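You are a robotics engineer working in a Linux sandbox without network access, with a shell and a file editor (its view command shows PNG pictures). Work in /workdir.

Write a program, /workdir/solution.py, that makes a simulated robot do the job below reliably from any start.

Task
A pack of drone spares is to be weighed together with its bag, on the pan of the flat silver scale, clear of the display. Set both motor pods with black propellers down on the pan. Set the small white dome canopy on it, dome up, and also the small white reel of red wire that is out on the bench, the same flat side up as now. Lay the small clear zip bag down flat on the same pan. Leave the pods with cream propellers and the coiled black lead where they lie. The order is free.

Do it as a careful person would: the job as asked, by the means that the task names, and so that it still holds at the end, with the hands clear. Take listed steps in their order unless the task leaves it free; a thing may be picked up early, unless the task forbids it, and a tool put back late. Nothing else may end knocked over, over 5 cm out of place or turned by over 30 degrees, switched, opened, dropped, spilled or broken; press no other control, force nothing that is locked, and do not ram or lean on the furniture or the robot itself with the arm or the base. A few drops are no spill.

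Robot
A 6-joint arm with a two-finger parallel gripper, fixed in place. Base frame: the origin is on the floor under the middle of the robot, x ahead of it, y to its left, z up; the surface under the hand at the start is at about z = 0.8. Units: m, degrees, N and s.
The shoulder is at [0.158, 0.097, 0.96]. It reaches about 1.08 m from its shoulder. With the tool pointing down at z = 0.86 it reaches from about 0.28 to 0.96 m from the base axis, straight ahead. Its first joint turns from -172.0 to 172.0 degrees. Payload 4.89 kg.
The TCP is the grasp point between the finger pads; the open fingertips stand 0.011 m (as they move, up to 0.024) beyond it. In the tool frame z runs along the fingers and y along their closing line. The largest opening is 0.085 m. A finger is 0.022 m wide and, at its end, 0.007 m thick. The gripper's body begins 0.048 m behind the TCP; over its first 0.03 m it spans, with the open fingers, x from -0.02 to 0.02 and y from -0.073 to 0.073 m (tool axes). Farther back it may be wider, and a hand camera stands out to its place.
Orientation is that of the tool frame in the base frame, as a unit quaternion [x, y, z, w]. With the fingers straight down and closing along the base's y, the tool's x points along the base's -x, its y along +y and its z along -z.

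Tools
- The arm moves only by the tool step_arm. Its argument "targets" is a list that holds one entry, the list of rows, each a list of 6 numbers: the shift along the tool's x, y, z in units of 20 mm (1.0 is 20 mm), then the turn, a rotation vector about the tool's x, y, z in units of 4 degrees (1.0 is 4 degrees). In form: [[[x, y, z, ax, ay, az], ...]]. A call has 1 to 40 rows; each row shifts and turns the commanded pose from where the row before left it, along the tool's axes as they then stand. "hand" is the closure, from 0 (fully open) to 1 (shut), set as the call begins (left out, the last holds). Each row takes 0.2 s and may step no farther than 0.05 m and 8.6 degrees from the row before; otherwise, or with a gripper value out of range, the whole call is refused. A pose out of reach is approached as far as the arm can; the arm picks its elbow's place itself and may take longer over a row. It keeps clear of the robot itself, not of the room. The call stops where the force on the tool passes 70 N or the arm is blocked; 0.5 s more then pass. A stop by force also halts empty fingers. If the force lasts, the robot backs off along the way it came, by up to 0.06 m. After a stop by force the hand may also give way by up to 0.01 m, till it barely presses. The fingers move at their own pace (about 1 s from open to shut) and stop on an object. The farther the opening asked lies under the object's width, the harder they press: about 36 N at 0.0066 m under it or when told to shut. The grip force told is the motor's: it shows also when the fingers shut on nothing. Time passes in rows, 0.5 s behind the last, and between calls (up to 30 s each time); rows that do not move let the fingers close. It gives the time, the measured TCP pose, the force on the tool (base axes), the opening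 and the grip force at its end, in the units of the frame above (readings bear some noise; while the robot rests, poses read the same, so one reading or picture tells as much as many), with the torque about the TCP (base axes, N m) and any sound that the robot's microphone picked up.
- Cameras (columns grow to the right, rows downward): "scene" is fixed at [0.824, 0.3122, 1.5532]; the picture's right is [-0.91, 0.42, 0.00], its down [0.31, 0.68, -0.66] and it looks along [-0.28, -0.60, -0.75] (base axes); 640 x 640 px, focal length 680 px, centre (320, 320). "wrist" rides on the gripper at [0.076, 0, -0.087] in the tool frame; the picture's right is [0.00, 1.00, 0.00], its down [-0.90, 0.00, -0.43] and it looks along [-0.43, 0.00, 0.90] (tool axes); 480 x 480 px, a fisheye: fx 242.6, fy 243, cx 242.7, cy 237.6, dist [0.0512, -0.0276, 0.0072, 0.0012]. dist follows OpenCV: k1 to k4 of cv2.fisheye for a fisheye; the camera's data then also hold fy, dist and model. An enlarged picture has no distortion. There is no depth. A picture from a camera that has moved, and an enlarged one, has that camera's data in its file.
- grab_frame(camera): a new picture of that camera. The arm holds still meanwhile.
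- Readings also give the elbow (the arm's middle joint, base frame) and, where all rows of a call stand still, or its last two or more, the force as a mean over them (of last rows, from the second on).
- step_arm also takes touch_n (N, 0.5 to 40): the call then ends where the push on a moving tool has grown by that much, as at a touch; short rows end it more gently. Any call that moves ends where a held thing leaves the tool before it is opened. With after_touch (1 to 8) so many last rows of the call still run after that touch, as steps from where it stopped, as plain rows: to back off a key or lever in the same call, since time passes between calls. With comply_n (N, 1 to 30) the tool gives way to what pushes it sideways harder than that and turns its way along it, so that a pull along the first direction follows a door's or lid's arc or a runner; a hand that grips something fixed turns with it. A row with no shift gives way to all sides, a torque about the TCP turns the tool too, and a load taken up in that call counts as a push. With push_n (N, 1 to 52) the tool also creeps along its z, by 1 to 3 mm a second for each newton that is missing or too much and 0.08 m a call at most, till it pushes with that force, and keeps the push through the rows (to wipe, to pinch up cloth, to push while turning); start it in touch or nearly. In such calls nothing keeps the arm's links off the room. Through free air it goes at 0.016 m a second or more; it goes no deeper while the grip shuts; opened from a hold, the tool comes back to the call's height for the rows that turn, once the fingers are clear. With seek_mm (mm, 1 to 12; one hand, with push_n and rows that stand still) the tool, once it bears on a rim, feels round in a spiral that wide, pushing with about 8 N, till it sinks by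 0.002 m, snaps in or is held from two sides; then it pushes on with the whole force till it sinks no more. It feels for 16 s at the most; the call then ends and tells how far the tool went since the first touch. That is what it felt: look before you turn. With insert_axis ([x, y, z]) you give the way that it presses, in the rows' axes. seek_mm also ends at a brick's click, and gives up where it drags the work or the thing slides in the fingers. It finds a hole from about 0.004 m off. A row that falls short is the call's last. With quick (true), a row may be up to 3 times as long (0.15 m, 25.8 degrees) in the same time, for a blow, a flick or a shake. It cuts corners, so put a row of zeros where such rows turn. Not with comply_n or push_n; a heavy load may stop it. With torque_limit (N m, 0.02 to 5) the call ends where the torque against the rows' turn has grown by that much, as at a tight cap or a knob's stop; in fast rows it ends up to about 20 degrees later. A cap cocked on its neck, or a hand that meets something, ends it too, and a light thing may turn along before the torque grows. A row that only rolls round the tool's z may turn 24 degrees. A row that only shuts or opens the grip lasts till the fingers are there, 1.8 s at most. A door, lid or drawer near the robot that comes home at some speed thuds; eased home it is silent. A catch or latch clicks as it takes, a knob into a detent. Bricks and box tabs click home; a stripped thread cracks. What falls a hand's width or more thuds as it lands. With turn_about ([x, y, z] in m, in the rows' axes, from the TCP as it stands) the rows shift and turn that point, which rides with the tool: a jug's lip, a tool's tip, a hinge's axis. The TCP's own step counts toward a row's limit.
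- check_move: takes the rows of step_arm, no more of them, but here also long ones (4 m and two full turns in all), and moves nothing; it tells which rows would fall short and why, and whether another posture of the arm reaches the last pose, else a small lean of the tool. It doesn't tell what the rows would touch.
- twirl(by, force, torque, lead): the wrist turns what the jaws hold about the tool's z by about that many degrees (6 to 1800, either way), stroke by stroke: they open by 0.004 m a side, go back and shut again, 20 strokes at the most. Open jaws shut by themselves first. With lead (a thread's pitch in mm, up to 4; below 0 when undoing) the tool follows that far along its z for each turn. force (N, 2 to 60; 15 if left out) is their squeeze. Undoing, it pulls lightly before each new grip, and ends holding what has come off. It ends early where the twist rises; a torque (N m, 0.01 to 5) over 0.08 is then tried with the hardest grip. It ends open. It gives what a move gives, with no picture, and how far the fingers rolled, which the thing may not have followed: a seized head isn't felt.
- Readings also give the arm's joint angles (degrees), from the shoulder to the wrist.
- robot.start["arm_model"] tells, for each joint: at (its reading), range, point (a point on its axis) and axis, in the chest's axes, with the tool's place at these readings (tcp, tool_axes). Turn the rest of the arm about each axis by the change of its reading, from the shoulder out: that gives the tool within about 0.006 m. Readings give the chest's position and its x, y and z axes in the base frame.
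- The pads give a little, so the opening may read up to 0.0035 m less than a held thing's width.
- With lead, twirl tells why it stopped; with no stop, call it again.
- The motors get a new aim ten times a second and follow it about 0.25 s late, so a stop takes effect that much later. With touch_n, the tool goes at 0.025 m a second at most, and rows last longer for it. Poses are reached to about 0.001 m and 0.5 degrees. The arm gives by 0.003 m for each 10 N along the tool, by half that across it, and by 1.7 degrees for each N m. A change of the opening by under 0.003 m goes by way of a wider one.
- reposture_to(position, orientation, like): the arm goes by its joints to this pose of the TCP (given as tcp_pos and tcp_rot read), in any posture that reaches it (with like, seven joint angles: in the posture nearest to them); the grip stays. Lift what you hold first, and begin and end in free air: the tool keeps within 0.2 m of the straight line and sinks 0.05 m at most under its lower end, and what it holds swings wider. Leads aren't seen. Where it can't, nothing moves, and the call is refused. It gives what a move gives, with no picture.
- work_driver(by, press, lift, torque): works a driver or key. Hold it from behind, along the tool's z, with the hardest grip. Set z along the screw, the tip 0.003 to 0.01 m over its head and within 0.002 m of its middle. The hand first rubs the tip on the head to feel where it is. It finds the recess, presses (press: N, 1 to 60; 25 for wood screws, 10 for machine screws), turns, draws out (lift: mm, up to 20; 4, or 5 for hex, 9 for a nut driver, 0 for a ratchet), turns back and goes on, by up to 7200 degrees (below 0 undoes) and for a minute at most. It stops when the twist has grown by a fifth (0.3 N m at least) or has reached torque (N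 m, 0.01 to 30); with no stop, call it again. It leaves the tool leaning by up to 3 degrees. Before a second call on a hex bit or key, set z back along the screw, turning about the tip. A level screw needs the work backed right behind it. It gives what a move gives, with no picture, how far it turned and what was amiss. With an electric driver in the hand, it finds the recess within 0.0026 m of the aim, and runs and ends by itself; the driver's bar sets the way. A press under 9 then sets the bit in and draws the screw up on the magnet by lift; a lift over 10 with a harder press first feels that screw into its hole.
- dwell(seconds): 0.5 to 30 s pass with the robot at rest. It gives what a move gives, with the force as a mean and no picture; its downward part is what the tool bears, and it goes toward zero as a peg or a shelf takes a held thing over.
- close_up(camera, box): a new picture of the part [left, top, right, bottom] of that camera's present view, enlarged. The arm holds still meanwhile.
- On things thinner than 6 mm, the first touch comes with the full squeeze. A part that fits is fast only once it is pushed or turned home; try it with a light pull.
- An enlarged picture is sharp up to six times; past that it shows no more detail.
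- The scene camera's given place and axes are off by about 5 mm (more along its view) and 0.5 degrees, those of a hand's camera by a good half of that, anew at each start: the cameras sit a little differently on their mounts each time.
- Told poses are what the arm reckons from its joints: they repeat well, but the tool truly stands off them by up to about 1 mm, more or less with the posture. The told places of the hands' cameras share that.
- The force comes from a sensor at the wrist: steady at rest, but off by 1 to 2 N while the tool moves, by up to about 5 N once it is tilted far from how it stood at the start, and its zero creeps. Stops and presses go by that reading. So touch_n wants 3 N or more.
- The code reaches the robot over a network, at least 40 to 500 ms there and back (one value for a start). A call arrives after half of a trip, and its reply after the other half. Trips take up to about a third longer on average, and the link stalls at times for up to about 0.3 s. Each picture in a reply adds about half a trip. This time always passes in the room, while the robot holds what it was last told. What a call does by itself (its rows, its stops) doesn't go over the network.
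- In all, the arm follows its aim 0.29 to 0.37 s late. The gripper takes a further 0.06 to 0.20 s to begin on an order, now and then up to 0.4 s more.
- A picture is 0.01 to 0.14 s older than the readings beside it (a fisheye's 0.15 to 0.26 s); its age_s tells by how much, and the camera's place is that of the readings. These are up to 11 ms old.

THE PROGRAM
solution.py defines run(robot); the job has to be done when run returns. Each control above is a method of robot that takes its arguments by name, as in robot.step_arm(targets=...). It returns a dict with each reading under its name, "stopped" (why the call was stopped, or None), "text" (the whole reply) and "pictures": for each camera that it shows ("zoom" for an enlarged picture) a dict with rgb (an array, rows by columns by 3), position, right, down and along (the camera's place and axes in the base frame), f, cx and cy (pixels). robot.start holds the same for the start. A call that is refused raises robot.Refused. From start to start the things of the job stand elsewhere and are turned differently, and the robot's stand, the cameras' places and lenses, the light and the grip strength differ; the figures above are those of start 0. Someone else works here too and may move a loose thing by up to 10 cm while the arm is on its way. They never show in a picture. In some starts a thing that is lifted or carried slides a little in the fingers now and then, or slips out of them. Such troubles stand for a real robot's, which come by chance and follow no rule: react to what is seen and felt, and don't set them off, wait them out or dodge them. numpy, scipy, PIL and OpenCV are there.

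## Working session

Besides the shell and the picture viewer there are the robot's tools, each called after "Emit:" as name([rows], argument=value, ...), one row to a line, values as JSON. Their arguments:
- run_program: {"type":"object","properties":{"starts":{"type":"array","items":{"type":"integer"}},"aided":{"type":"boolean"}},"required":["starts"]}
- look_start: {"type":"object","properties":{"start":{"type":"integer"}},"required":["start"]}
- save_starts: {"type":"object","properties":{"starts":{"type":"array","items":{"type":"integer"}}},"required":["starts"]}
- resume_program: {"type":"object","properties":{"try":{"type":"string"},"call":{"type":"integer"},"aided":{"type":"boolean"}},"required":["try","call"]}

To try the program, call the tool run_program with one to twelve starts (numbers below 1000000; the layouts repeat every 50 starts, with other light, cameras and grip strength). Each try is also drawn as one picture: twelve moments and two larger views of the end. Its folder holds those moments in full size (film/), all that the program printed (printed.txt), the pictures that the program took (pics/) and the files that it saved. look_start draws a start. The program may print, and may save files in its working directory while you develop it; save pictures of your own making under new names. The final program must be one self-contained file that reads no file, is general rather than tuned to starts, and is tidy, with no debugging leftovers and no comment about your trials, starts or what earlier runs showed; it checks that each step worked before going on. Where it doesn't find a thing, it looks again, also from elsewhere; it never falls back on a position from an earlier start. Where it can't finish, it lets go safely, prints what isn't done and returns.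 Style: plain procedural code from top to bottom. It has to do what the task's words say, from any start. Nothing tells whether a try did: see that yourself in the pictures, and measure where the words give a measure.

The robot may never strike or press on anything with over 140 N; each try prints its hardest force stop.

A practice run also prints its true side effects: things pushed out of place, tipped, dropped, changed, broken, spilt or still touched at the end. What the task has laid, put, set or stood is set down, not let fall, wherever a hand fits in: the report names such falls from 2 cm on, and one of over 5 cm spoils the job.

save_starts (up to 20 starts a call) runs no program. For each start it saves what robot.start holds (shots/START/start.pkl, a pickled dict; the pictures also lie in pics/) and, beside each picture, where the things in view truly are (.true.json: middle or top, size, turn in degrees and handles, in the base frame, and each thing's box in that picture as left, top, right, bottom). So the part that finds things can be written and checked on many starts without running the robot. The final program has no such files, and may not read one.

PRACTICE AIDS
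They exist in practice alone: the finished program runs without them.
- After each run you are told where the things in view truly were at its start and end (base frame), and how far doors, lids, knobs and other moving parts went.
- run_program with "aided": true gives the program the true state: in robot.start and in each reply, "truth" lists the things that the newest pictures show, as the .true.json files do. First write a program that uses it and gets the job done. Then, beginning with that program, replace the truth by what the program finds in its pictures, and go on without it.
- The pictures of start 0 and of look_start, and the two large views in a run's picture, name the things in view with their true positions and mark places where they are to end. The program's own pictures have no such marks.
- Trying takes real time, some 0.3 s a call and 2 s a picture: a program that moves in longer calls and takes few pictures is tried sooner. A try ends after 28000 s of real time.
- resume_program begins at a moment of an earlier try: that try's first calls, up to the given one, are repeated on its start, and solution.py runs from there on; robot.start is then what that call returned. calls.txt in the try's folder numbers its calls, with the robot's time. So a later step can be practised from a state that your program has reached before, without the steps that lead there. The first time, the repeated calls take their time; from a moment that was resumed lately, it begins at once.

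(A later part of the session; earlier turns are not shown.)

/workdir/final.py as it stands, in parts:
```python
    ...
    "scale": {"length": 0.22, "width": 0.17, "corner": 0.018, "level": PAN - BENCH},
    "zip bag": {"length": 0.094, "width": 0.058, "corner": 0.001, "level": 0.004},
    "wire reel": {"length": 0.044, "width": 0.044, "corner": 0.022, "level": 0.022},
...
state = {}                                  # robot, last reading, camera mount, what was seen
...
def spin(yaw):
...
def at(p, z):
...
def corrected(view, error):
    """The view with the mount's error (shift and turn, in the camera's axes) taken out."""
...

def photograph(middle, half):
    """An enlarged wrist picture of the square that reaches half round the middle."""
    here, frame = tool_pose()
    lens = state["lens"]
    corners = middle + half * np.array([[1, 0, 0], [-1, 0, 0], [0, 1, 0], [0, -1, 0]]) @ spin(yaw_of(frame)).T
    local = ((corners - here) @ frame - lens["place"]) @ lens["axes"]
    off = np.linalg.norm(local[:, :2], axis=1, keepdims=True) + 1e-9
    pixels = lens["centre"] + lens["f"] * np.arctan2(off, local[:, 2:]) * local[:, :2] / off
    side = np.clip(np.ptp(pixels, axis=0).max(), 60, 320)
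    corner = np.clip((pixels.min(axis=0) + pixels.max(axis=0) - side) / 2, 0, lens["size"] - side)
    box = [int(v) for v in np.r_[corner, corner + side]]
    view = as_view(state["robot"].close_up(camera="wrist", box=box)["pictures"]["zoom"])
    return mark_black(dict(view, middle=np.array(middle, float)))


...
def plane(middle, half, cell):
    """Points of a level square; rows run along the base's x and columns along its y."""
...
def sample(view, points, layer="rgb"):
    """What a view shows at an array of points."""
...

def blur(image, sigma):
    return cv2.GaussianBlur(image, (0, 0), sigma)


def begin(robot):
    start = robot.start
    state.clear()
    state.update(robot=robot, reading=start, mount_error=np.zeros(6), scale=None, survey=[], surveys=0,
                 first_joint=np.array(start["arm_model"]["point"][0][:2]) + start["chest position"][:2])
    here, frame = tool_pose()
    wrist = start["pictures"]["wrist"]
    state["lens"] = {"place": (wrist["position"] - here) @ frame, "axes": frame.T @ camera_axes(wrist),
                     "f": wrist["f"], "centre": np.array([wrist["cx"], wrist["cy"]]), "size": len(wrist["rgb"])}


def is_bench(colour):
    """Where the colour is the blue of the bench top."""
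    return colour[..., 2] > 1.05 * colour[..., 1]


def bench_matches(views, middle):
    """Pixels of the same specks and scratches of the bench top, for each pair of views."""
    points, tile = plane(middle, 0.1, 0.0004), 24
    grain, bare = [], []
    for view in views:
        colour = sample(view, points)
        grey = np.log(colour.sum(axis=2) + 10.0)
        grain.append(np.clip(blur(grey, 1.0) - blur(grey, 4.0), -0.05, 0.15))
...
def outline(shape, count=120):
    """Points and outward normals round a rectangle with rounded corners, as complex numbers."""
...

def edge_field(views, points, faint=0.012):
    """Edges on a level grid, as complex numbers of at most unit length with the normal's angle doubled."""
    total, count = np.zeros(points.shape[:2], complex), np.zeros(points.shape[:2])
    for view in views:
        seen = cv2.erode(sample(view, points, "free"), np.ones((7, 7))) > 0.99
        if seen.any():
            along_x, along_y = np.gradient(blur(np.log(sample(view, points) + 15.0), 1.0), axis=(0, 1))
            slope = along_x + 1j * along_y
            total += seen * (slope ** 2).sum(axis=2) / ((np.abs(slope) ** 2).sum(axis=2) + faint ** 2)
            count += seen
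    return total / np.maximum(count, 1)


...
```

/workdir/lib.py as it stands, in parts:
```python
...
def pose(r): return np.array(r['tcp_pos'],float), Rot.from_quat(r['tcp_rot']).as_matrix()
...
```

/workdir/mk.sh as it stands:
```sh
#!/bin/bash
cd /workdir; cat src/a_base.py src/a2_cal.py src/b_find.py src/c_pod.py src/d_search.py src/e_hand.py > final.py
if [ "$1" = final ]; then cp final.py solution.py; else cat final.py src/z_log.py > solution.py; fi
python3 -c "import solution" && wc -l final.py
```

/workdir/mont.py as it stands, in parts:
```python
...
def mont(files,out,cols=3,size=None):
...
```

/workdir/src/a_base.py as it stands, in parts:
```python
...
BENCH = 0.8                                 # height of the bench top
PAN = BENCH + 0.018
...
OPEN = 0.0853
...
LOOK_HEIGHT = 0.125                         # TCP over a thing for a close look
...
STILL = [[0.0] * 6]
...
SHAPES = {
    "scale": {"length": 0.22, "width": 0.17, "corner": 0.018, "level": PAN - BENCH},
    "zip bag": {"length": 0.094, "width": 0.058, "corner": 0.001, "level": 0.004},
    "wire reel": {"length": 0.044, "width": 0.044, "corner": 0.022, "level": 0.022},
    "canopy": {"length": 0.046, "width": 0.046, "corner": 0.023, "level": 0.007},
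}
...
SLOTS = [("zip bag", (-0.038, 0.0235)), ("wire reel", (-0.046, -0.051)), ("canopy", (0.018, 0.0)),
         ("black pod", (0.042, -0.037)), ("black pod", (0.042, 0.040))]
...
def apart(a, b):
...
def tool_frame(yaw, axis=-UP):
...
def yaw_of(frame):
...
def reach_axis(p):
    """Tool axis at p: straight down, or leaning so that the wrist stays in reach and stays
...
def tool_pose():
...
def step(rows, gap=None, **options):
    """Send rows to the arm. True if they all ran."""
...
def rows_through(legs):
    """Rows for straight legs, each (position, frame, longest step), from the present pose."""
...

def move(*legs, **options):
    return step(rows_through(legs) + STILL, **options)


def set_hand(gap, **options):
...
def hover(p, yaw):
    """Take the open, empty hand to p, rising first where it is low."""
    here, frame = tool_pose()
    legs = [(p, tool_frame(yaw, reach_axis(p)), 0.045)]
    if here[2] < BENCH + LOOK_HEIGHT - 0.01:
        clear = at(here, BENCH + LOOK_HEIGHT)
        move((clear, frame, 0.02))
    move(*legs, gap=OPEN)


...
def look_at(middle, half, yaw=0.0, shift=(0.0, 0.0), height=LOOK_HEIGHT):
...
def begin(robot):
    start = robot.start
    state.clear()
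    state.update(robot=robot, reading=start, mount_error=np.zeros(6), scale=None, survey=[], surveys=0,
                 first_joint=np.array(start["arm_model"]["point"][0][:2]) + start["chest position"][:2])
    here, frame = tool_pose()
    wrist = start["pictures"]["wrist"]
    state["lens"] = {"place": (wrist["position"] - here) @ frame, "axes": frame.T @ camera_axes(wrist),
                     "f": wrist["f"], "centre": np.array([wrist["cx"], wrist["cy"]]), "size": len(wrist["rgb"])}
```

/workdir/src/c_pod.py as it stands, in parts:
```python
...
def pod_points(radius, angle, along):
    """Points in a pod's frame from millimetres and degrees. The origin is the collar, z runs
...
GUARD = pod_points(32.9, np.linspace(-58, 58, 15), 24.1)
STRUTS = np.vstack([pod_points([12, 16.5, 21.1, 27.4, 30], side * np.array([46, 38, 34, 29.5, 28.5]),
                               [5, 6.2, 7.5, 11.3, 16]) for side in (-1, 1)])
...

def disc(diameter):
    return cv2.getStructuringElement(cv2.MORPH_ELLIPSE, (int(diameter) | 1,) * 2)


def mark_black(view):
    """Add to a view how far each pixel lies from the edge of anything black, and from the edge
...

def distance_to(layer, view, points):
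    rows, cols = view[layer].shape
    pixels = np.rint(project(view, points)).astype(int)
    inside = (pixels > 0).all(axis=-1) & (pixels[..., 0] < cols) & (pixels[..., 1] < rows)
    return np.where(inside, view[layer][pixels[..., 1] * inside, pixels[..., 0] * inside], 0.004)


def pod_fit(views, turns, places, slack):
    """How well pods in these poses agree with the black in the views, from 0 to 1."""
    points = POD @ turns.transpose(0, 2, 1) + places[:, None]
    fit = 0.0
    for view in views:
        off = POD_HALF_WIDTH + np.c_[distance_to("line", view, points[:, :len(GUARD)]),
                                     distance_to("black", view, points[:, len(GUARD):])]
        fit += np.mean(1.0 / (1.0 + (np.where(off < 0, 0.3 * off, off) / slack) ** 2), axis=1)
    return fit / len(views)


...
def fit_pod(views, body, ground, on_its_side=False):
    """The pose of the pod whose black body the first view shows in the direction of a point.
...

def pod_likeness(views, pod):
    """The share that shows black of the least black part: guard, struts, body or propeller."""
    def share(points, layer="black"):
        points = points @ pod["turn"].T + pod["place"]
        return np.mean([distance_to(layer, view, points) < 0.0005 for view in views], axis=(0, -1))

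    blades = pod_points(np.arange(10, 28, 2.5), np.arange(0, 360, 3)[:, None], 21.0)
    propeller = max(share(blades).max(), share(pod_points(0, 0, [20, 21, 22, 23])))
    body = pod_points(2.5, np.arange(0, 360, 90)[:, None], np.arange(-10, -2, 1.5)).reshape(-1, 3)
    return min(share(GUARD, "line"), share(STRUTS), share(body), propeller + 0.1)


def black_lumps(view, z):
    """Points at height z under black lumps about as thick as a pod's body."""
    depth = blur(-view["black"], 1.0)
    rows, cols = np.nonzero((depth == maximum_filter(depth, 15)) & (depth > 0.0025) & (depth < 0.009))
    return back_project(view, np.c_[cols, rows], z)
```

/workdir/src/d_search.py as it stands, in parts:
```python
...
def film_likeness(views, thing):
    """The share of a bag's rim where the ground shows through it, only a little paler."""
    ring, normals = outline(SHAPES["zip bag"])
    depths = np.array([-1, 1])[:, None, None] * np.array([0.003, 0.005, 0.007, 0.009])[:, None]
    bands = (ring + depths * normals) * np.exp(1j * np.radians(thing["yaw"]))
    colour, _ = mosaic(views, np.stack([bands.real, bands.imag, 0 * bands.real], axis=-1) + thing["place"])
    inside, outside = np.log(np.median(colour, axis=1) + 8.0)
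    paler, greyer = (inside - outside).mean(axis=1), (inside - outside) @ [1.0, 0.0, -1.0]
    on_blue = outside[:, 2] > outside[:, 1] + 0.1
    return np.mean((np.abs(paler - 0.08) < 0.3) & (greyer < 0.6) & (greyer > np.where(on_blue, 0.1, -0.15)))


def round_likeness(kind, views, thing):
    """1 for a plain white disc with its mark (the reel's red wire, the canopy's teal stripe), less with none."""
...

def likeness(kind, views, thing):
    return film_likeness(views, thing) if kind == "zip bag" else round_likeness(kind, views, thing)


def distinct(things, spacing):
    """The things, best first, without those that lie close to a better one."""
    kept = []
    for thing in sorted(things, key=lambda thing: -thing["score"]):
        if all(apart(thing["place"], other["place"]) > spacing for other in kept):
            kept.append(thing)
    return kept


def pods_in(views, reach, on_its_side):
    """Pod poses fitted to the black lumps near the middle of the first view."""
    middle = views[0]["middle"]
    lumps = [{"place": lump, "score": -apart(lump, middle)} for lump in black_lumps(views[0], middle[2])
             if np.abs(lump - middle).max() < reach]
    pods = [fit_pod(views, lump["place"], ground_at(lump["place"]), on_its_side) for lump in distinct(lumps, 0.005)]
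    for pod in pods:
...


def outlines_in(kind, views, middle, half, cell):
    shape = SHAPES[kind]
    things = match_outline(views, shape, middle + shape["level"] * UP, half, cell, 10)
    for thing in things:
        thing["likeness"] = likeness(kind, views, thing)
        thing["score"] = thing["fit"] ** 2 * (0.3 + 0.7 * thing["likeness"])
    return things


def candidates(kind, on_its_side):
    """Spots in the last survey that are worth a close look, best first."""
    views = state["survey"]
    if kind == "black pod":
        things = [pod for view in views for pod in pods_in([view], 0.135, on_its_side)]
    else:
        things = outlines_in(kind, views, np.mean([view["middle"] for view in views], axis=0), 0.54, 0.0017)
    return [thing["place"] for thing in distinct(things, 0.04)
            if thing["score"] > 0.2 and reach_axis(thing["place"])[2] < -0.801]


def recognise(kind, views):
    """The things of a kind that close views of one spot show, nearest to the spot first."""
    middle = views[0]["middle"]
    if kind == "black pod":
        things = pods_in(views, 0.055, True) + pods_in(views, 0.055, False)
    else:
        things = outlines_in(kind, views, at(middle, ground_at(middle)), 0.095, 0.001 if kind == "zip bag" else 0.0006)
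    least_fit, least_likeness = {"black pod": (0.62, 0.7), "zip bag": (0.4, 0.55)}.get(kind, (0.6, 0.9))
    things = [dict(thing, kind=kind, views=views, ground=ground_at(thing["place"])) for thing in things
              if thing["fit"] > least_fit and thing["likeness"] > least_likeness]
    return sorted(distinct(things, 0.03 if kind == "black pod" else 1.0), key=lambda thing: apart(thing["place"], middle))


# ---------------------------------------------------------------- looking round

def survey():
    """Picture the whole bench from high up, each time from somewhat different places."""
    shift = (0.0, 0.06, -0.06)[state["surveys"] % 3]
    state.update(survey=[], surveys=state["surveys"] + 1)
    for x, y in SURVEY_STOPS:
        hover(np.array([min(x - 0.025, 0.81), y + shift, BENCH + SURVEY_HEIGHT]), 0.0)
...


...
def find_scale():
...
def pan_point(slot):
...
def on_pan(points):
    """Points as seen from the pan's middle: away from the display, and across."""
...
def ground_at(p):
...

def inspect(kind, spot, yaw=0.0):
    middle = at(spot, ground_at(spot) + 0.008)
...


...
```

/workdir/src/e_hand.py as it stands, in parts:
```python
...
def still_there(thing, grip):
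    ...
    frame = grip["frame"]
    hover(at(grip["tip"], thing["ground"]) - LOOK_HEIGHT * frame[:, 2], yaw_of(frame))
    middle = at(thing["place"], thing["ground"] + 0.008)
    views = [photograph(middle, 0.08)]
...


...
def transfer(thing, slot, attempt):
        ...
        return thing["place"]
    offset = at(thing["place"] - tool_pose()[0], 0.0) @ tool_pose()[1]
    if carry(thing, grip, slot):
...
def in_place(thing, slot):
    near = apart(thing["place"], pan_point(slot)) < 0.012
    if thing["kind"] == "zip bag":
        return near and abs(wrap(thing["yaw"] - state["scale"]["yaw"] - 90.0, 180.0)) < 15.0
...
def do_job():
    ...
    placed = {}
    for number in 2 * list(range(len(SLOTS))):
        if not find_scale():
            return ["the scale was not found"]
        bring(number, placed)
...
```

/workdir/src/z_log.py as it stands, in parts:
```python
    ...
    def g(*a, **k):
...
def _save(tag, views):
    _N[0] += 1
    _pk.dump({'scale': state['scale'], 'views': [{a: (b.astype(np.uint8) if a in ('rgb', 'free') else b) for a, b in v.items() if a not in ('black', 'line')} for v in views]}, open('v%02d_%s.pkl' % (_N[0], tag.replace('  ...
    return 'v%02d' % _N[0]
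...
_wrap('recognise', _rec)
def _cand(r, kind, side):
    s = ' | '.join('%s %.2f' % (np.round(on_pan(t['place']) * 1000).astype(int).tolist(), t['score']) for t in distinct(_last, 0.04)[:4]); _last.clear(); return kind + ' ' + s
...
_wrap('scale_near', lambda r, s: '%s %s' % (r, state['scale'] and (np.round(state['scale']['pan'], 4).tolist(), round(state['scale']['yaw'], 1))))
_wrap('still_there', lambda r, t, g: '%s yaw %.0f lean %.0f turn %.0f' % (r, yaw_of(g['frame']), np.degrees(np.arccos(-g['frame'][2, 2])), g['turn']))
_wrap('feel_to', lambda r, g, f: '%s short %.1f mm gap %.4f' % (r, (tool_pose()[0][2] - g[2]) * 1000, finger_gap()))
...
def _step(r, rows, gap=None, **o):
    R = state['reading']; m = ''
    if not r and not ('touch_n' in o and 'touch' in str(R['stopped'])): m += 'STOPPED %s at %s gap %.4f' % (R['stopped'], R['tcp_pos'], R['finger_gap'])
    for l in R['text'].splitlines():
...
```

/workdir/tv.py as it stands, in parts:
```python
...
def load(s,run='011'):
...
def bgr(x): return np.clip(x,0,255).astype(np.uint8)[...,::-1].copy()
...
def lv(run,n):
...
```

```bash
cd /workdir && python3 - <<'EOF'
s=open('src/b_find.py').read()
a=s.index('def edge_field')
s=s[:a]+'''def edge_field(views, points):
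    """Edges on a level grid, as complex numbers of at most unit length with the normal's angle doubled."""
    total, count = np.zeros(points.shape[:2], complex), np.zeros(points.shape[:2])
    for view in views:
        seen = cv2.erode(sample(view, points, "free"), np.ones((7, 7))) > 0.99
        if seen.any():
            along_x, along_y = np.gradient(blur(np.log(sample(view, points) + 15.0), 1.0), axis=(0, 1))
            slope = along_x + 1j * along_y
            total += seen * (slope ** 2).sum(axis=2) / ((np.abs(slope) ** 2).sum(axis=2) + 0.01 ** 2)
            count += seen
    return total / np.maximum(count, 1)


def crinkle_field(views, points):
    """1 where the views show the soft crinkles of film, -1 where they show a smooth surface,
    and 0 where they show nothing or a hard edge."""
    seen = [sample(view, points, "free") > 0.99 for view in views]
    count = np.sum(seen, axis=0)
    detail = sum(sample(view, points, "detail") * part for view, part in zip(views, seen)) / np.maximum(count, 1)
    soft = sum(sample(view, points, "hard") * part for view, part in zip(views, seen)) < 0.5 * count
    return (np.clip((detail - 0.01) / 0.003, -1.0, 1.0) * soft).astype(np.float32)


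def match_outline(views, shape, middle, half, cell, most):
    """The best places for a shape in a level square, as dicts of place, yaw and fit (1 at most)."""
    points = plane(middle, half, cell)
    edges = edge_field(views, points)
    ring, normals = outline(shape)
    terms = [(blur(edges.real.astype(np.float32), 0.8), ring, normals ** 2 / len(ring), 2),
             (blur(edges.imag.astype(np.float32), 0.8), ring, -1j * normals ** 2 / len(ring), 2)]
    if shape.get("film"):
        inner, outer = np.outer([0.35, 0.65, 0.85, 0.95], ring).ravel(), ring + np.outer([0.003, 0.006], normals)
        weights = np.r_[np.full(inner.size, 0.25 / inner.size), np.full(outer.size, -0.25 / outer.size)]
        terms = [(layer, spots, 0.5 * weight, power) for layer, spots, weight, power in terms]
        terms.append((crinkle_field(views, points), np.r_[inner, outer.ravel()], weights, 0))
    reach = int((np.abs(ring).max() + 0.007) / cell) + 2

    def fit_everywhere(turn):
        total = 0.0
        for layer, spots, weight, power in terms:
            cells, kernel = spots * turn / cell + reach * (1 + 1j), np.zeros((2 * reach + 1,) * 2)
            np.add.at(kernel, tuple(np.rint([cells.real, cells.imag]).astype(int)), (weight * turn ** power).real)
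            total = total + cv2.filter2D(layer, -1, kernel, borderType=cv2.BORDER_CONSTANT)
        return total

    def misfit(pose):
        turn, total = np.exp(1j * pose[2] / reach), 0.0
        for layer, spots, weight, power in terms:
            cells = spots * turn / cell + pose[0] + 1j * pose[1]
            total -= map_coordinates(layer, [cells.real, cells.imag], order=1) @ (weight * turn ** power).real
        return total

    best, best_angle = np.full(edges.shape, -1.0), np.zeros(edges.shape)
    for angle in [0.0] if shape["length"] == shape["width"] else np.arange(-np.pi / 2, np.pi / 2, 2.0 / reach):
        fit = fit_everywhere(np.exp(1j * angle))
        best_angle[fit > best] = angle
        best = np.maximum(best, fit)
    peaks = np.argwhere(best == maximum_filter(best, int(0.02 / cell)))
    found = []
    for row, col in peaks[np.argsort(-best[tuple(peaks.T)])[:most]]:
        first = np.array([row, col, best_angle[row, col] * reach])
        result = minimize(misfit, first, method="Nelder-Mead",
                          options={"initial_simplex": np.vstack([first, first + np.eye(3)]), "xatol": 0.05})
        found.append({"place": points[0, 0] + at(result.x[:2] * cell, 0.0),
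                      "yaw": np.degrees(result.x[2] / reach), "fit": -result.fun})
    return sorted(found, key=lambda thing: -thing["fit"])
'''
open('src/b_find.py','w').write(s)

s=open('src/c_pod.py').read()
a=s.index('def disc'); b=s.index('def distance_to'); c=s.index('def pod_fit')
dist=s[b:c]
s=s[:a]+s[c:]
a=s.index('def pod_likeness')
s=s[:a]+'''def black_share(views, pod, points, layer="black"):
    """The share of some points of a pod that the views show black."""
    points = points @ pod["turn"].T + pod["place"]
    return np.mean([distance_to(layer, view, points) < 0.0007 for view in views], axis=(0, -1))


def judge_pod(views, pod):
    """The pod with its likeness, which is that of its least black part, and a score to rank it by."""
    blades = black_share(views, pod, pod_points(np.arange(10, 28, 2.5), np.arange(0, 360, 3)[:, None], 21.0))
    hub = black_share(views, pod, pod_points(0, 0, [20, 21, 22, 23]))
    body = pod_points(2.5, np.arange(0, 360, 90)[:, None], np.arange(-10, -2, 1.5)).reshape(-1, 3)
    likeness = min(black_share(views, pod, GUARD, "line"), black_share(views, pod, STRUTS),
                   black_share(views, pod, body), max(blades.max(), hub) + 0.1)
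    propeller = blades.reshape(2, -1).mean(axis=0).max()
    return dict(pod, likeness=likeness, score=pod["fit"] + 0.3 * (likeness + propeller))


'''+s[s.index('def black_lumps'):]
open('src/c_pod.py','w').write(s)

s=open('src/a_base.py').read()
s=s.replace('"corner": 0.001, "level": 0.004}','"corner": 0.001, "level": 0.004, "film": True}')
s=s.replace('return mark_black(dict(view','return with_layers(dict(view')
s=s.replace('''def photograph(''','''def blur(image, sigma):
    return cv2.GaussianBlur(image, (0, 0), sigma)


def disc(diameter):
    return cv2.getStructuringElement(cv2.MORPH_ELLIPSE, (int(diameter) | 1,) * 2)


def with_layers(view):
    """The view with more layers: the distance from the edge of anything black and of a thin black
    line (below 0 inside), the strength of fine detail, and the surroundings of hard edges."""
    per_mm = view["f"] * 0.001 / ((view["middle"] - view["position"]) @ view["axes"][:, 2])
    bright = cv2.morphologyEx(blur(view["rgb"].max(axis=2), 0.6), cv2.MORPH_OPEN, disc(2.6 * per_mm))
    small = cv2.resize(bright.astype(np.uint8), None, fx=0.5 / per_mm, fy=0.5 / per_mm, interpolation=cv2.INTER_AREA)
    black = (bright < 0.62 * cv2.resize(cv2.medianBlur(small, 25), bright.shape[::-1])) & (view["free"] > 0)
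    line = black & (bright < 0.62 * cv2.morphologyEx(bright, cv2.MORPH_CLOSE, disc(7.0 * per_mm)))
    for name, mask in (("black", black), ("line", line)):
        outside, inside = (cv2.distanceTransform(m.astype(np.uint8), cv2.DIST_L2, 5) for m in (~mask, mask))
        view[name] = np.minimum(outside - inside + mask - 0.5, 20 * per_mm) * 0.001 / per_mm
    grey = np.log(view["rgb"].mean(axis=2) + 15.0)
    view["detail"] = blur(np.abs(blur(grey, 0.6 * per_mm) - blur(grey, 1.5 * per_mm)), 1.8 * per_mm)
    step_up = cv2.morphologyEx(np.log(bright + 15.0), cv2.MORPH_GRADIENT, disc(2.0 * per_mm))
    view["hard"] = cv2.dilate((step_up > 0.4).astype(np.float32), disc(7.0 * per_mm))
    return view


'''+dist+'''def photograph(''',1)
a=s.rindex('def blur'); b=s.index('def begin')
s=s[:a]+s[b:]
open('src/a_base.py','w').write(s)

s=open('src/d_search.py').read()
s=s.replace('''    """The share of a bag's rim where the ground shows through it, only a little paler."""''','''    """The lesser of two shares: of the bag that is crinkled, and of its rim where the ground shows through."""''')
s=s.replace('''    return np.mean((np.abs(paler - 0.08) < 0.3) & (greyer < 0.6) & (greyer > np.where(on_blue, 0.1, -0.15)))
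''','''    clear = (np.abs(paler - 0.08) < 0.3) & (greyer < 0.6) & (greyer > np.where(on_blue, 0.1, -0.15))
    film = plane(np.zeros(3), 0.044, 0.002)[:, 9:-9] @ spin(thing["yaw"]).T + thing["place"]
    return min(np.mean(clear), np.mean(crinkle_field(views, film) > 0))
''')
a=s.index('    pods = [fit_pod(views'); b=s.index('def outlines_in')
s=s[:a]+'''    return [judge_pod(views, fit_pod(views, lump["place"], ground_at(lump["place"]), on_its_side))
            for lump in distinct(lumps, 0.005)]


'''+s[b:]
open('src/d_search.py','w').write(s)
s=open('src/z_log.py').read()
s=s.replace("not in ('black', 'line')","not in ('black', 'line', 'detail', 'hard')").replace("'touch' in str(R['stopped'])","'as was asked' in str(R['stopped'])").replace("np.arccos(-g['frame'][2, 2])","np.arccos(min(1, -g['frame'][2, 2]))")
open('src/z_log.py','w').write(s)
EOF
./mk.sh; cat > t12.py <<'EOF'
from tv import *
exec(open('final.py').read())
E=pickle.load(open('errs.pkl','rb')); sets=[]
for f in sorted(glob.glob('runs/012_start0/v*zipbag.pkl')):
    n=int(f.split('/v')[1][:2]); sc,vs=lv('012_start0',n)
    if n in (2,3,4,6,11,12,41,42): sets.append((n,sc,vs))
for s in (55,33,13):
    V,T=load(s); pan=V['scale']['middle']+[.018,0,0]
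    sets.append((s,dict(pan=pan,yaw=0),[corrected(V[k],E[s]) for k in ('bag2','bag3')]))
for n in (26,18,17): sets.append((n,)+lv('012_start0',n))
for n in (5,10,52): sets.append(('survey',)+lv('012_start0',n))
for s in (55,33,13,21):
    V,T=load(s); pan=V['scale']['middle']+[.018,0,0]
    sets.append(('survey',dict(pan=pan,yaw=0),[corrected(v,E[s]) for k,v in V.items() if 'survey' in k]))
ims=[]
for n,sc,vs in sets:
    state['scale']=sc; vs=[with_layers(v) for v in vs]
    m=vs[0]['middle']; t0=time.time()
    L=outlines_in('zip bag',vs,at(m,ground_at(m)),.11,.001) if n!='survey' else outlines_in('zip bag',vs,np.array([.74,-.24,.8]),.54,.0017)
    print(n,' | '.join('%s yaw %.0f fit %.2f like %.2f'%(np.round(on_pan(t['place'])*1000).astype(int),t['yaw'],t['fit'],t['likeness']) for t in sorted(L,key=lambda t:-t['score'])[:3]),'%.1fs'%(time.time()-t0))
    c=crinkle_field(vs,plane(at(m,ground_at(m)+.004),.1,.0007) if n!='survey' else plane(sc['pan']+[.05,.1,-.01],.2,.0014))
    ims.append(bgr(np.dstack([c*127+127]*3)))
mont(ims,'v/a.png',7)
EOF
python3 t12.py
```

```text
910 final.py
2 [-12 184] yaw -5 fit 0.69 like 0.96 | [-30 204] yaw 86 fit 0.36 like 0.57 | [-33 169] yaw 84 fit 0.35 like 0.57 1.1s
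3 [-18  49] yaw 67 fit 0.50 like 0.84 | [-9 26] yaw -23 fit 0.32 like 0.64 | [-41  39] yaw -21 fit 0.25 like 0.62 1.1s
4 [-17  50] yaw 67 fit 0.52 like 0.78 | [-8 26] yaw -23 fit 0.30 like 0.58 | [-45  27] yaw 3 fit 0.26 like 0.55 1.0s
6 [392 491] yaw -90 fit 0.36 like 0.52 | [392 469] yaw -90 fit 0.33 like 0.47 | [373 491] yaw -90 fit 0.34 like 0.42 1.0s
11 [ 134 -570] yaw 86 fit 0.41 like 0.48 | [ 182 -572] yaw 88 fit 0.33 like 0.50 | [ 156 -569] yaw -90 fit 0.32 like 0.53 1.0s
12 [ 237 -574] yaw -89 fit 0.43 like 0.61 | [ 134 -569] yaw -90 fit 0.41 like 0.41 | [ 182 -573] yaw 88 fit 0.34 like 0.54 1.0s
41 [ 134 -571] yaw 87 fit 0.40 like 0.50 | [ 156 -572] yaw -90 fit 0.35 like 0.53 | [ 182 -572] yaw 88 fit 0.33 like 0.50 1.0s
42 [ 237 -574] yaw -89 fit 0.42 like 0.60 | [ 134 -568] yaw -90 fit 0.41 like 0.41 | [ 182 -572] yaw 88 fit 0.34 like 0.51 1.0s
55 [-13 184] yaw -6 fit 0.62 like 0.97 | [-31 186] yaw -6 fit 0.41 like 0.69 | [-30 203] yaw 85 fit 0.35 like 0.57 1.0s
33 [-13 184] yaw -5 fit 0.67 like 0.97 | [-30 204] yaw 85 fit 0.34 like 0.57 | [-33 169] yaw 84 fit 0.33 like 0.57 1.0s
13 [-13 182] yaw -5 fit 0.72 like 0.95 | [-43 185] yaw -5 fit 0.41 like 0.62 | [-30 202] yaw 86 fit 0.39 like 0.57 1.0s
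26 [-17  51] yaw 68 fit 0.40 like 0.78 | [-4 21] yaw -31 fit 0.22 like 0.72 | [-27  75] yaw -19 fit 0.23 like 0.58 1.0s
18 [260 121] yaw 4 fit 0.25 like 0.30 | [242 100] yaw -85 fit 0.23 like 0.30 | [220 170] yaw 50 fit 0.23 like 0.32 0.9s
17 [-17  49] yaw 68 fit 0.30 like 0.46 | [-40  39] yaw -21 fit 0.28 like 0.45 | [-23  35] yaw 68 fit 0.26 like 0.50 1.0s
survey [ 440 -267] yaw 86 fit 0.42 like 0.69 | [-206  -92] yaw -90 fit 0.37 like 0.59 | [-207  -68] yaw -88 fit 0.37 like 0.60 3.8s
survey [-206 -172] yaw -91 fit 0.41 like 0.56 | [-207 -160] yaw -90 fit 0.39 like 0.60 | [ 151 -552] yaw -0 fit 0.42 like 0.44 3.5s
survey [ 440 -264] yaw 84 fit 0.42 like 0.71 | [446 105] yaw -10 fit 0.40 like 0.71 | [214 278] yaw 0 fit 0.42 like 0.52 3.6s
survey [-13 184] yaw -5 fit 0.49 like 0.93 | [397 498] yaw -91 fit 0.40 like 0.23 | [-212 -487] yaw -88 fit 0.31 like 0.65 3.7s
survey [-13 185] yaw -6 fit 0.67 like 0.91 | [212 318] yaw 6 fit 0.33 like 0.72 | [-303  291] yaw -88 fit 0.33 like 0.70 3.7s
survey [-13 183] yaw -5 fit 0.70 like 0.86 | [ 227 -173] yaw 4 fit 0.40 like 0.56 | [-33 169] yaw 83 fit 0.38 like 0.59 3.8s
survey [-12 182] yaw -5 fit 0.71 like 0.95 | [-32 168] yaw 84 fit 0.36 like 0.48 | [224 -90] yaw -87 fit 0.36 like 0.47 4.1s
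```

View /workdir/v/a.png

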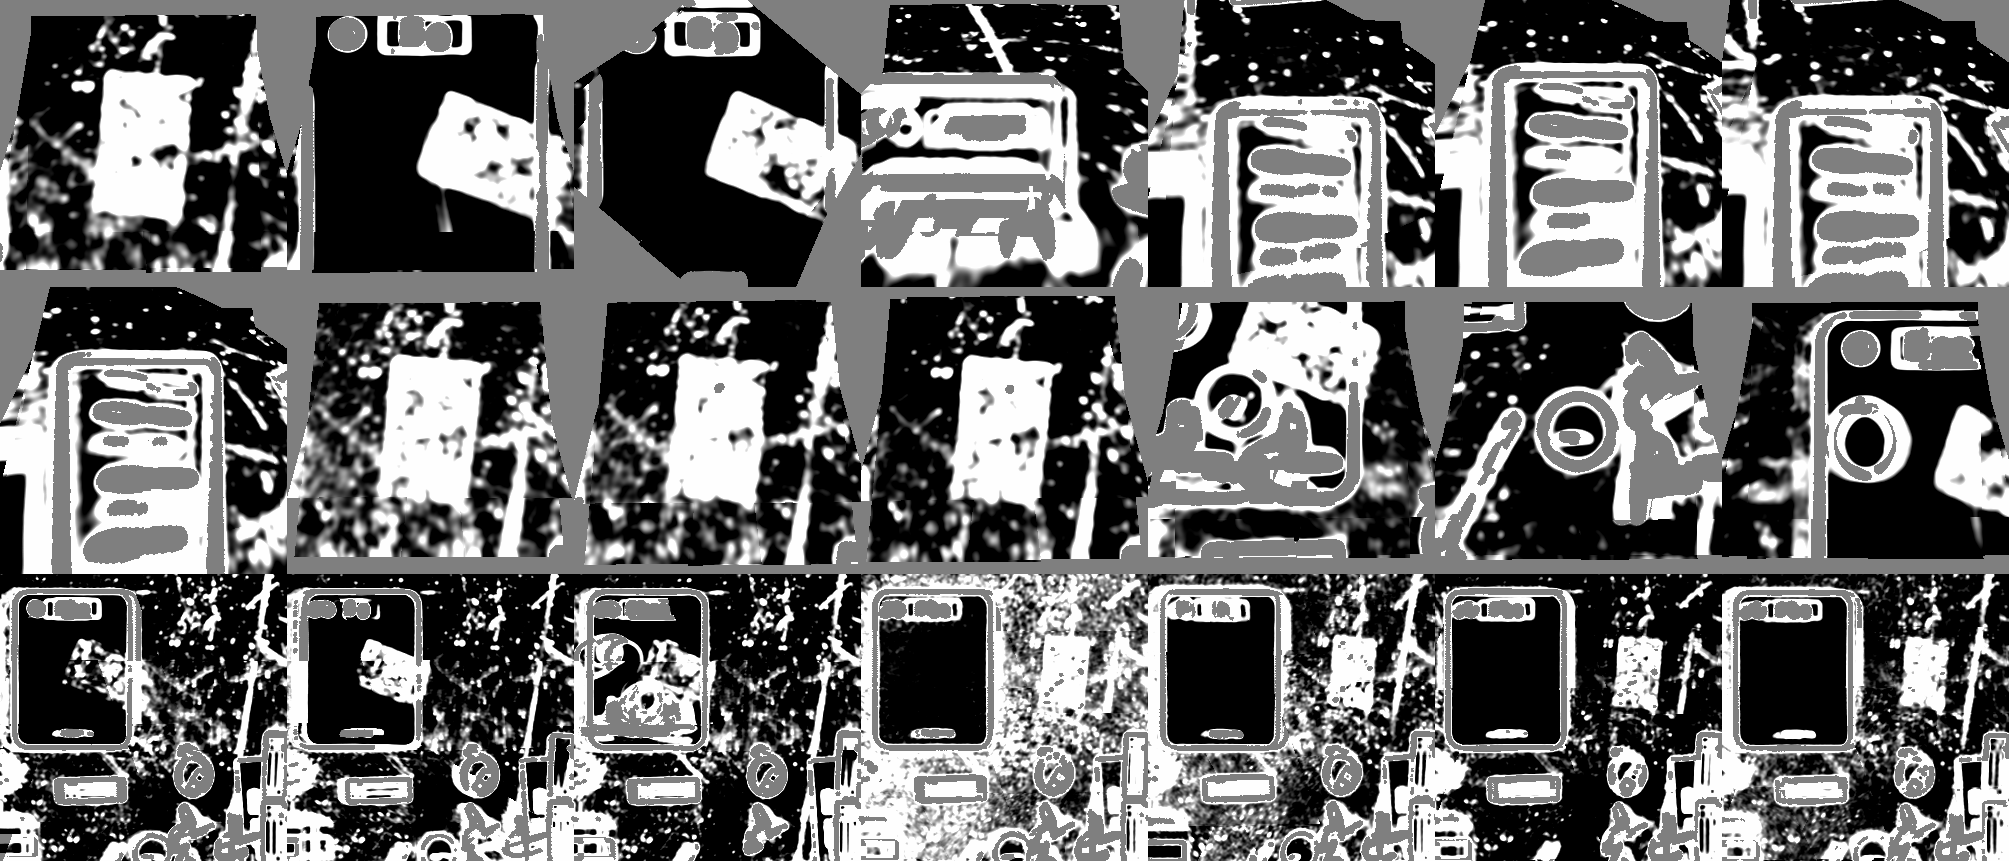

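```bash
cd /workdir && python3 - <<'EOF'
s=open('src/a_base.py').read()
s=s.replace('''    view["detail"] = blur(np.abs(blur(grey, 0.6 * per_mm) - blur(grey, 1.5 * per_mm)), 1.8 * per_mm)
''','''    detail = blur(np.abs(blur(grey, 0.6 * per_mm) - blur(grey, 1.5 * per_mm)), 1.8 * per_mm)
    view["detail"] = detail - np.float32(np.percentile(detail, 25))
''')
s=s.replace('the strength of fine detail,','how far fine detail exceeds the grain,')
s=s.replace('''def move(*legs, **options):
    return step(rows_through(legs) + STILL, **options)
''','''def move(*legs, **options):
    """True if the tool got to the end of the last leg."""
    return step(rows_through(legs) + STILL, **options) and np.linalg.norm(tool_pose()[0] - legs[-1][0]) < 0.01
''')
s=s.replace('''    move(*legs, gap=OPEN)
''','''    return move((p, tool_frame(yaw, reach_axis(p)), 0.045), gap=OPEN)
''').replace('''    legs = [(p, tool_frame(yaw, reach_axis(p)), 0.045)]
''','').replace('''        clear = at(here, BENCH + LOOK_HEIGHT)
        move((clear, frame, 0.02))
''','''        move((at(here, BENCH + LOOK_HEIGHT), frame, 0.02))
''')
s=s.replace('survey=[], surveys=0,','survey=[], surveys=0, cleared=[],')
open('src/a_base.py','w').write(s)
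s=open('src/b_find.py').read()
s=s.replace('(detail - 0.01) / 0.003','(detail - 0.005) / 0.003')
open('src/b_find.py','w').write(s)

s=open('src/d_search.py').read()
s=s.replace('''    paler, greyer = (inside - outside).mean(axis=1), (inside - outside) @ [1.0, 0.0, -1.0]
''','''    paler, greyer, greener = np.array([[1, 1, 1], [3, 0, -3], [-1.5, 3, -1.5]]) @ (inside - outside).T / 3
''').replace('''    clear = (np.abs(paler - 0.08) < 0.3) & (greyer < 0.6) & (greyer > np.where(on_blue, 0.1, -0.15))
''','''    clear = (np.abs(paler - 0.08) < 0.3) & (np.abs(greener) < 0.2)
    clear &= (greyer < 0.6) & (greyer > np.where(on_blue, 0.1, -0.2))
''')
a=s.index('def outlines_in'); b=s.index('# ---------------------------------------------------------------- looking round')
s=s[:a]+'''def outlines_in(kind, views, middle, half, cell):
    """Matches of a thing's outline round a spot, on the bench and on the scale."""
    shape = SHAPES[kind]
    things = []
    for ground, centre, reach in ((BENCH, middle, half), (PAN, state["scale"]["middle"], 0.16)):
        if apart(centre, middle) < half + 0.1:
            found = match_outline(views, shape, at(centre, ground + shape["level"]), reach, cell, 10)
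            things += [thing for thing in found if ground_at(thing["place"]) == ground]
    for thing in things:
        thing["likeness"] = film_likeness(views, thing) if kind == "zip bag" else round_likeness(kind, views, thing)
        thing["score"] = thing["fit"] * thing["likeness"]
    return things


def candidates(kind, views, any_pose):
    """Spots in wide views that are within reach and worth a close look, best first."""
    middles = np.array([view["middle"] for view in views])
    if kind == "black pod":
        things = [pod for view in views for on_its_side in {True, not any_pose}
                  for pod in pods_in([view], 0.135, on_its_side)]
    else:
        things = outlines_in(kind, views, middles.mean(axis=0), np.ptp(middles, axis=0).max() / 2 + 0.18, 0.0017)
    least = 0.85 if kind == "black pod" else 0.15
    return [thing["place"] for thing in distinct(things, 0.04)
            if thing["score"] > least and reach_axis(thing["place"])[2] < -0.801]


def recognise(kind, views):
    """The things of a kind that close views of one spot show, nearest to the spot first."""
    middle = views[0]["middle"]
    if kind == "black pod":
        things = pods_in(views, 0.055, True) + pods_in(views, 0.055, False)
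    else:
        things = outlines_in(kind, views, middle, 0.1, 0.001 if kind == "zip bag" else 0.0007)
    least_fit, least_likeness = {"black pod": (0.62, 0.72), "zip bag": (0.35, 0.68)}.get(kind, (0.65, 0.9))
    things = [dict(thing, kind=kind, views=views, ground=ground_at(thing["place"])) for thing in things
              if thing["fit"] > least_fit and thing["likeness"] > least_likeness]
    things = distinct(things, 0.03 if kind == "black pod" else np.inf)
    return sorted(things, key=lambda thing: apart(thing["place"], middle))


'''+s[b:]
a=s.index('def likeness'); b=s.index('def distinct')
s=s[:a]+s[b:]
s=s.replace('state.update(survey=[], surveys','state.update(survey=[], cleared=[], surveys')
a=s.index('def inspect')
s=s[:a]+'''def inspect(kind, spot, yaw):
    """The things of a kind at a spot, from three close looks."""
    middle = at(spot, ground_at(spot) + 0.008)
    shifts = np.array([[0.03, 0.0], [0.0, -0.07], [0.0, 0.07]]) @ spin(yaw)[:2, :2].T
    return recognise(kind, [look_at(middle, 0.08, yaw, shift) for shift in shifts])


def elsewhere(place, others):
    return all(apart(place, other) > 0.025 for other in others)


def first_at(kind, spots, yaw, taken):
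    """The first thing of a kind at any of the spots, other than those at the taken places."""
    for spot in spots:
        things = [thing for thing in inspect(kind, spot, yaw) if elsewhere(thing["place"], taken)]
        if things and apart(things[0]["place"], spot) > 0.025:
            things = [thing for thing in inspect(kind, things[0]["place"], yaw) if elsewhere(thing["place"], taken)]
        if things:
            return things[0]
    return None


def locate(kind, hint, taken):
    """Find a thing at the hint, round it, or anywhere on the bench. None if it is not seen."""
    thing = None
    if hint is not None:
        thing = first_at(kind, [hint], 0.0, taken)
        if not thing:
            views = [look_at(at(hint, ground_at(hint)), 0.16, 0.0, (0.0, side), 0.2) for side in (-0.05, 0.05)]
            spots = [spot for spot in candidates(kind, views, True) if elsewhere(spot, taken)]
            thing = first_at(kind, spots[:3] + [hint], -35.0, taken)
    for attempt, yaw in enumerate((0.0, 0.0, 35.0, -35.0)):
        if thing:
            break
        if attempt or hint is not None:
            survey()
        spots = [spot for spot in candidates(kind, state["survey"], attempt > 1)
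                 if elsewhere(spot, taken + state["cleared"])]
        thing = first_at(kind, spots[:1 + attempt], yaw, taken)
    return thing
'''
open('src/d_search.py','w').write(s)

s=open('src/e_hand.py').read()
s=s.replace('''    offset = at(thing["place"]''','''    state["cleared"].append(thing["place"])
    offset = at(thing["place"]''')
s=s.replace('''    hover(at(grip["tip"], thing["ground"]) - LOOK_HEIGHT * frame[:, 2], yaw_of(frame))
''','''    if not hover(at(grip["tip"], thing["ground"]) - LOOK_HEIGHT * frame[:, 2], yaw_of(frame)):
        return False
''')
s=s.replace('''    near = apart(thing["place"], pan_point(slot)) < 0.012
''','''    near = apart(thing["place"], pan_point(slot)) < (0.018 if thing["kind"] == "black pod" else 0.01)
''')
s=s.replace('''    for number in 2 * list(range(len(SLOTS))):
        if not find_scale():
''','''    for turn, number in enumerate(2 * list(range(len(SLOTS)))):
        if turn <= len(SLOTS) and not find_scale():
''')
open('src/e_hand.py','w').write(s)
s=open('src/z_log.py').read()
s=s.replace('def _cand(r, kind, side):','def _cand(r, kind, *a):')
open('src/z_log.py','w').write(s)
EOF
./mk.sh; python3 t12.py
```

```text
932 final.py
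2 [-12 184] yaw -5 fit 0.67 like 0.97 | [-30 204] yaw 86 fit 0.35 like 0.57 | [-33 169] yaw 84 fit 0.34 like 0.57 2.4s
3 [-19  47] yaw 66 fit 0.44 like 0.92 | [-9 25] yaw -23 fit 0.32 like 0.73 | [-46  22] yaw 3 fit 0.19 like 0.60 2.3s
4 [-18  49] yaw 67 fit 0.48 like 0.80 | [-9 26] yaw -24 fit 0.30 like 0.65 | [-41  32] yaw -14 fit 0.27 like 0.66 2.4s
6 [392 491] yaw -90 fit 0.36 like 0.52 | [392 469] yaw -90 fit 0.34 like 0.48 | [392 444] yaw -90 fit 0.30 like 0.48 0.9s
11 [ 156 -572] yaw -91 fit 0.34 like 0.57 | [ 182 -572] yaw 88 fit 0.34 like 0.52 | [ 204 -573] yaw -90 fit 0.33 like 0.50 0.9s
12 [ 237 -574] yaw -89 fit 0.44 like 0.63 | [ 134 -569] yaw -90 fit 0.42 like 0.47 | [ 182 -573] yaw 88 fit 0.34 like 0.57 0.9s
41 [ 134 -571] yaw 87 fit 0.39 like 0.53 | [ 156 -572] yaw -90 fit 0.36 like 0.56 | [ 182 -572] yaw 88 fit 0.33 like 0.53 0.9s
42 [ 237 -574] yaw -89 fit 0.42 like 0.61 | [ 182 -572] yaw 87 fit 0.35 like 0.57 | [ 134 -568] yaw -90 fit 0.42 like 0.45 1.0sTraceback (most recent call last):
  File "/workdir/t12.py", line 19, in <module>
    L=outlines_in('zip bag',vs,at(m,ground_at(m)),.11,.001) if n!='survey' else outlines_in('zip bag',vs,np.array([.74,-.24,.8]),.54,.0017)
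      ~~~~~~~~~~~^^^^^^^^^^^^^^^^^^^^^^^^^^^^^^^^^^^^^^^^^^
  File "<string>", line 555, in outlines_in
KeyError: 'middle'
```

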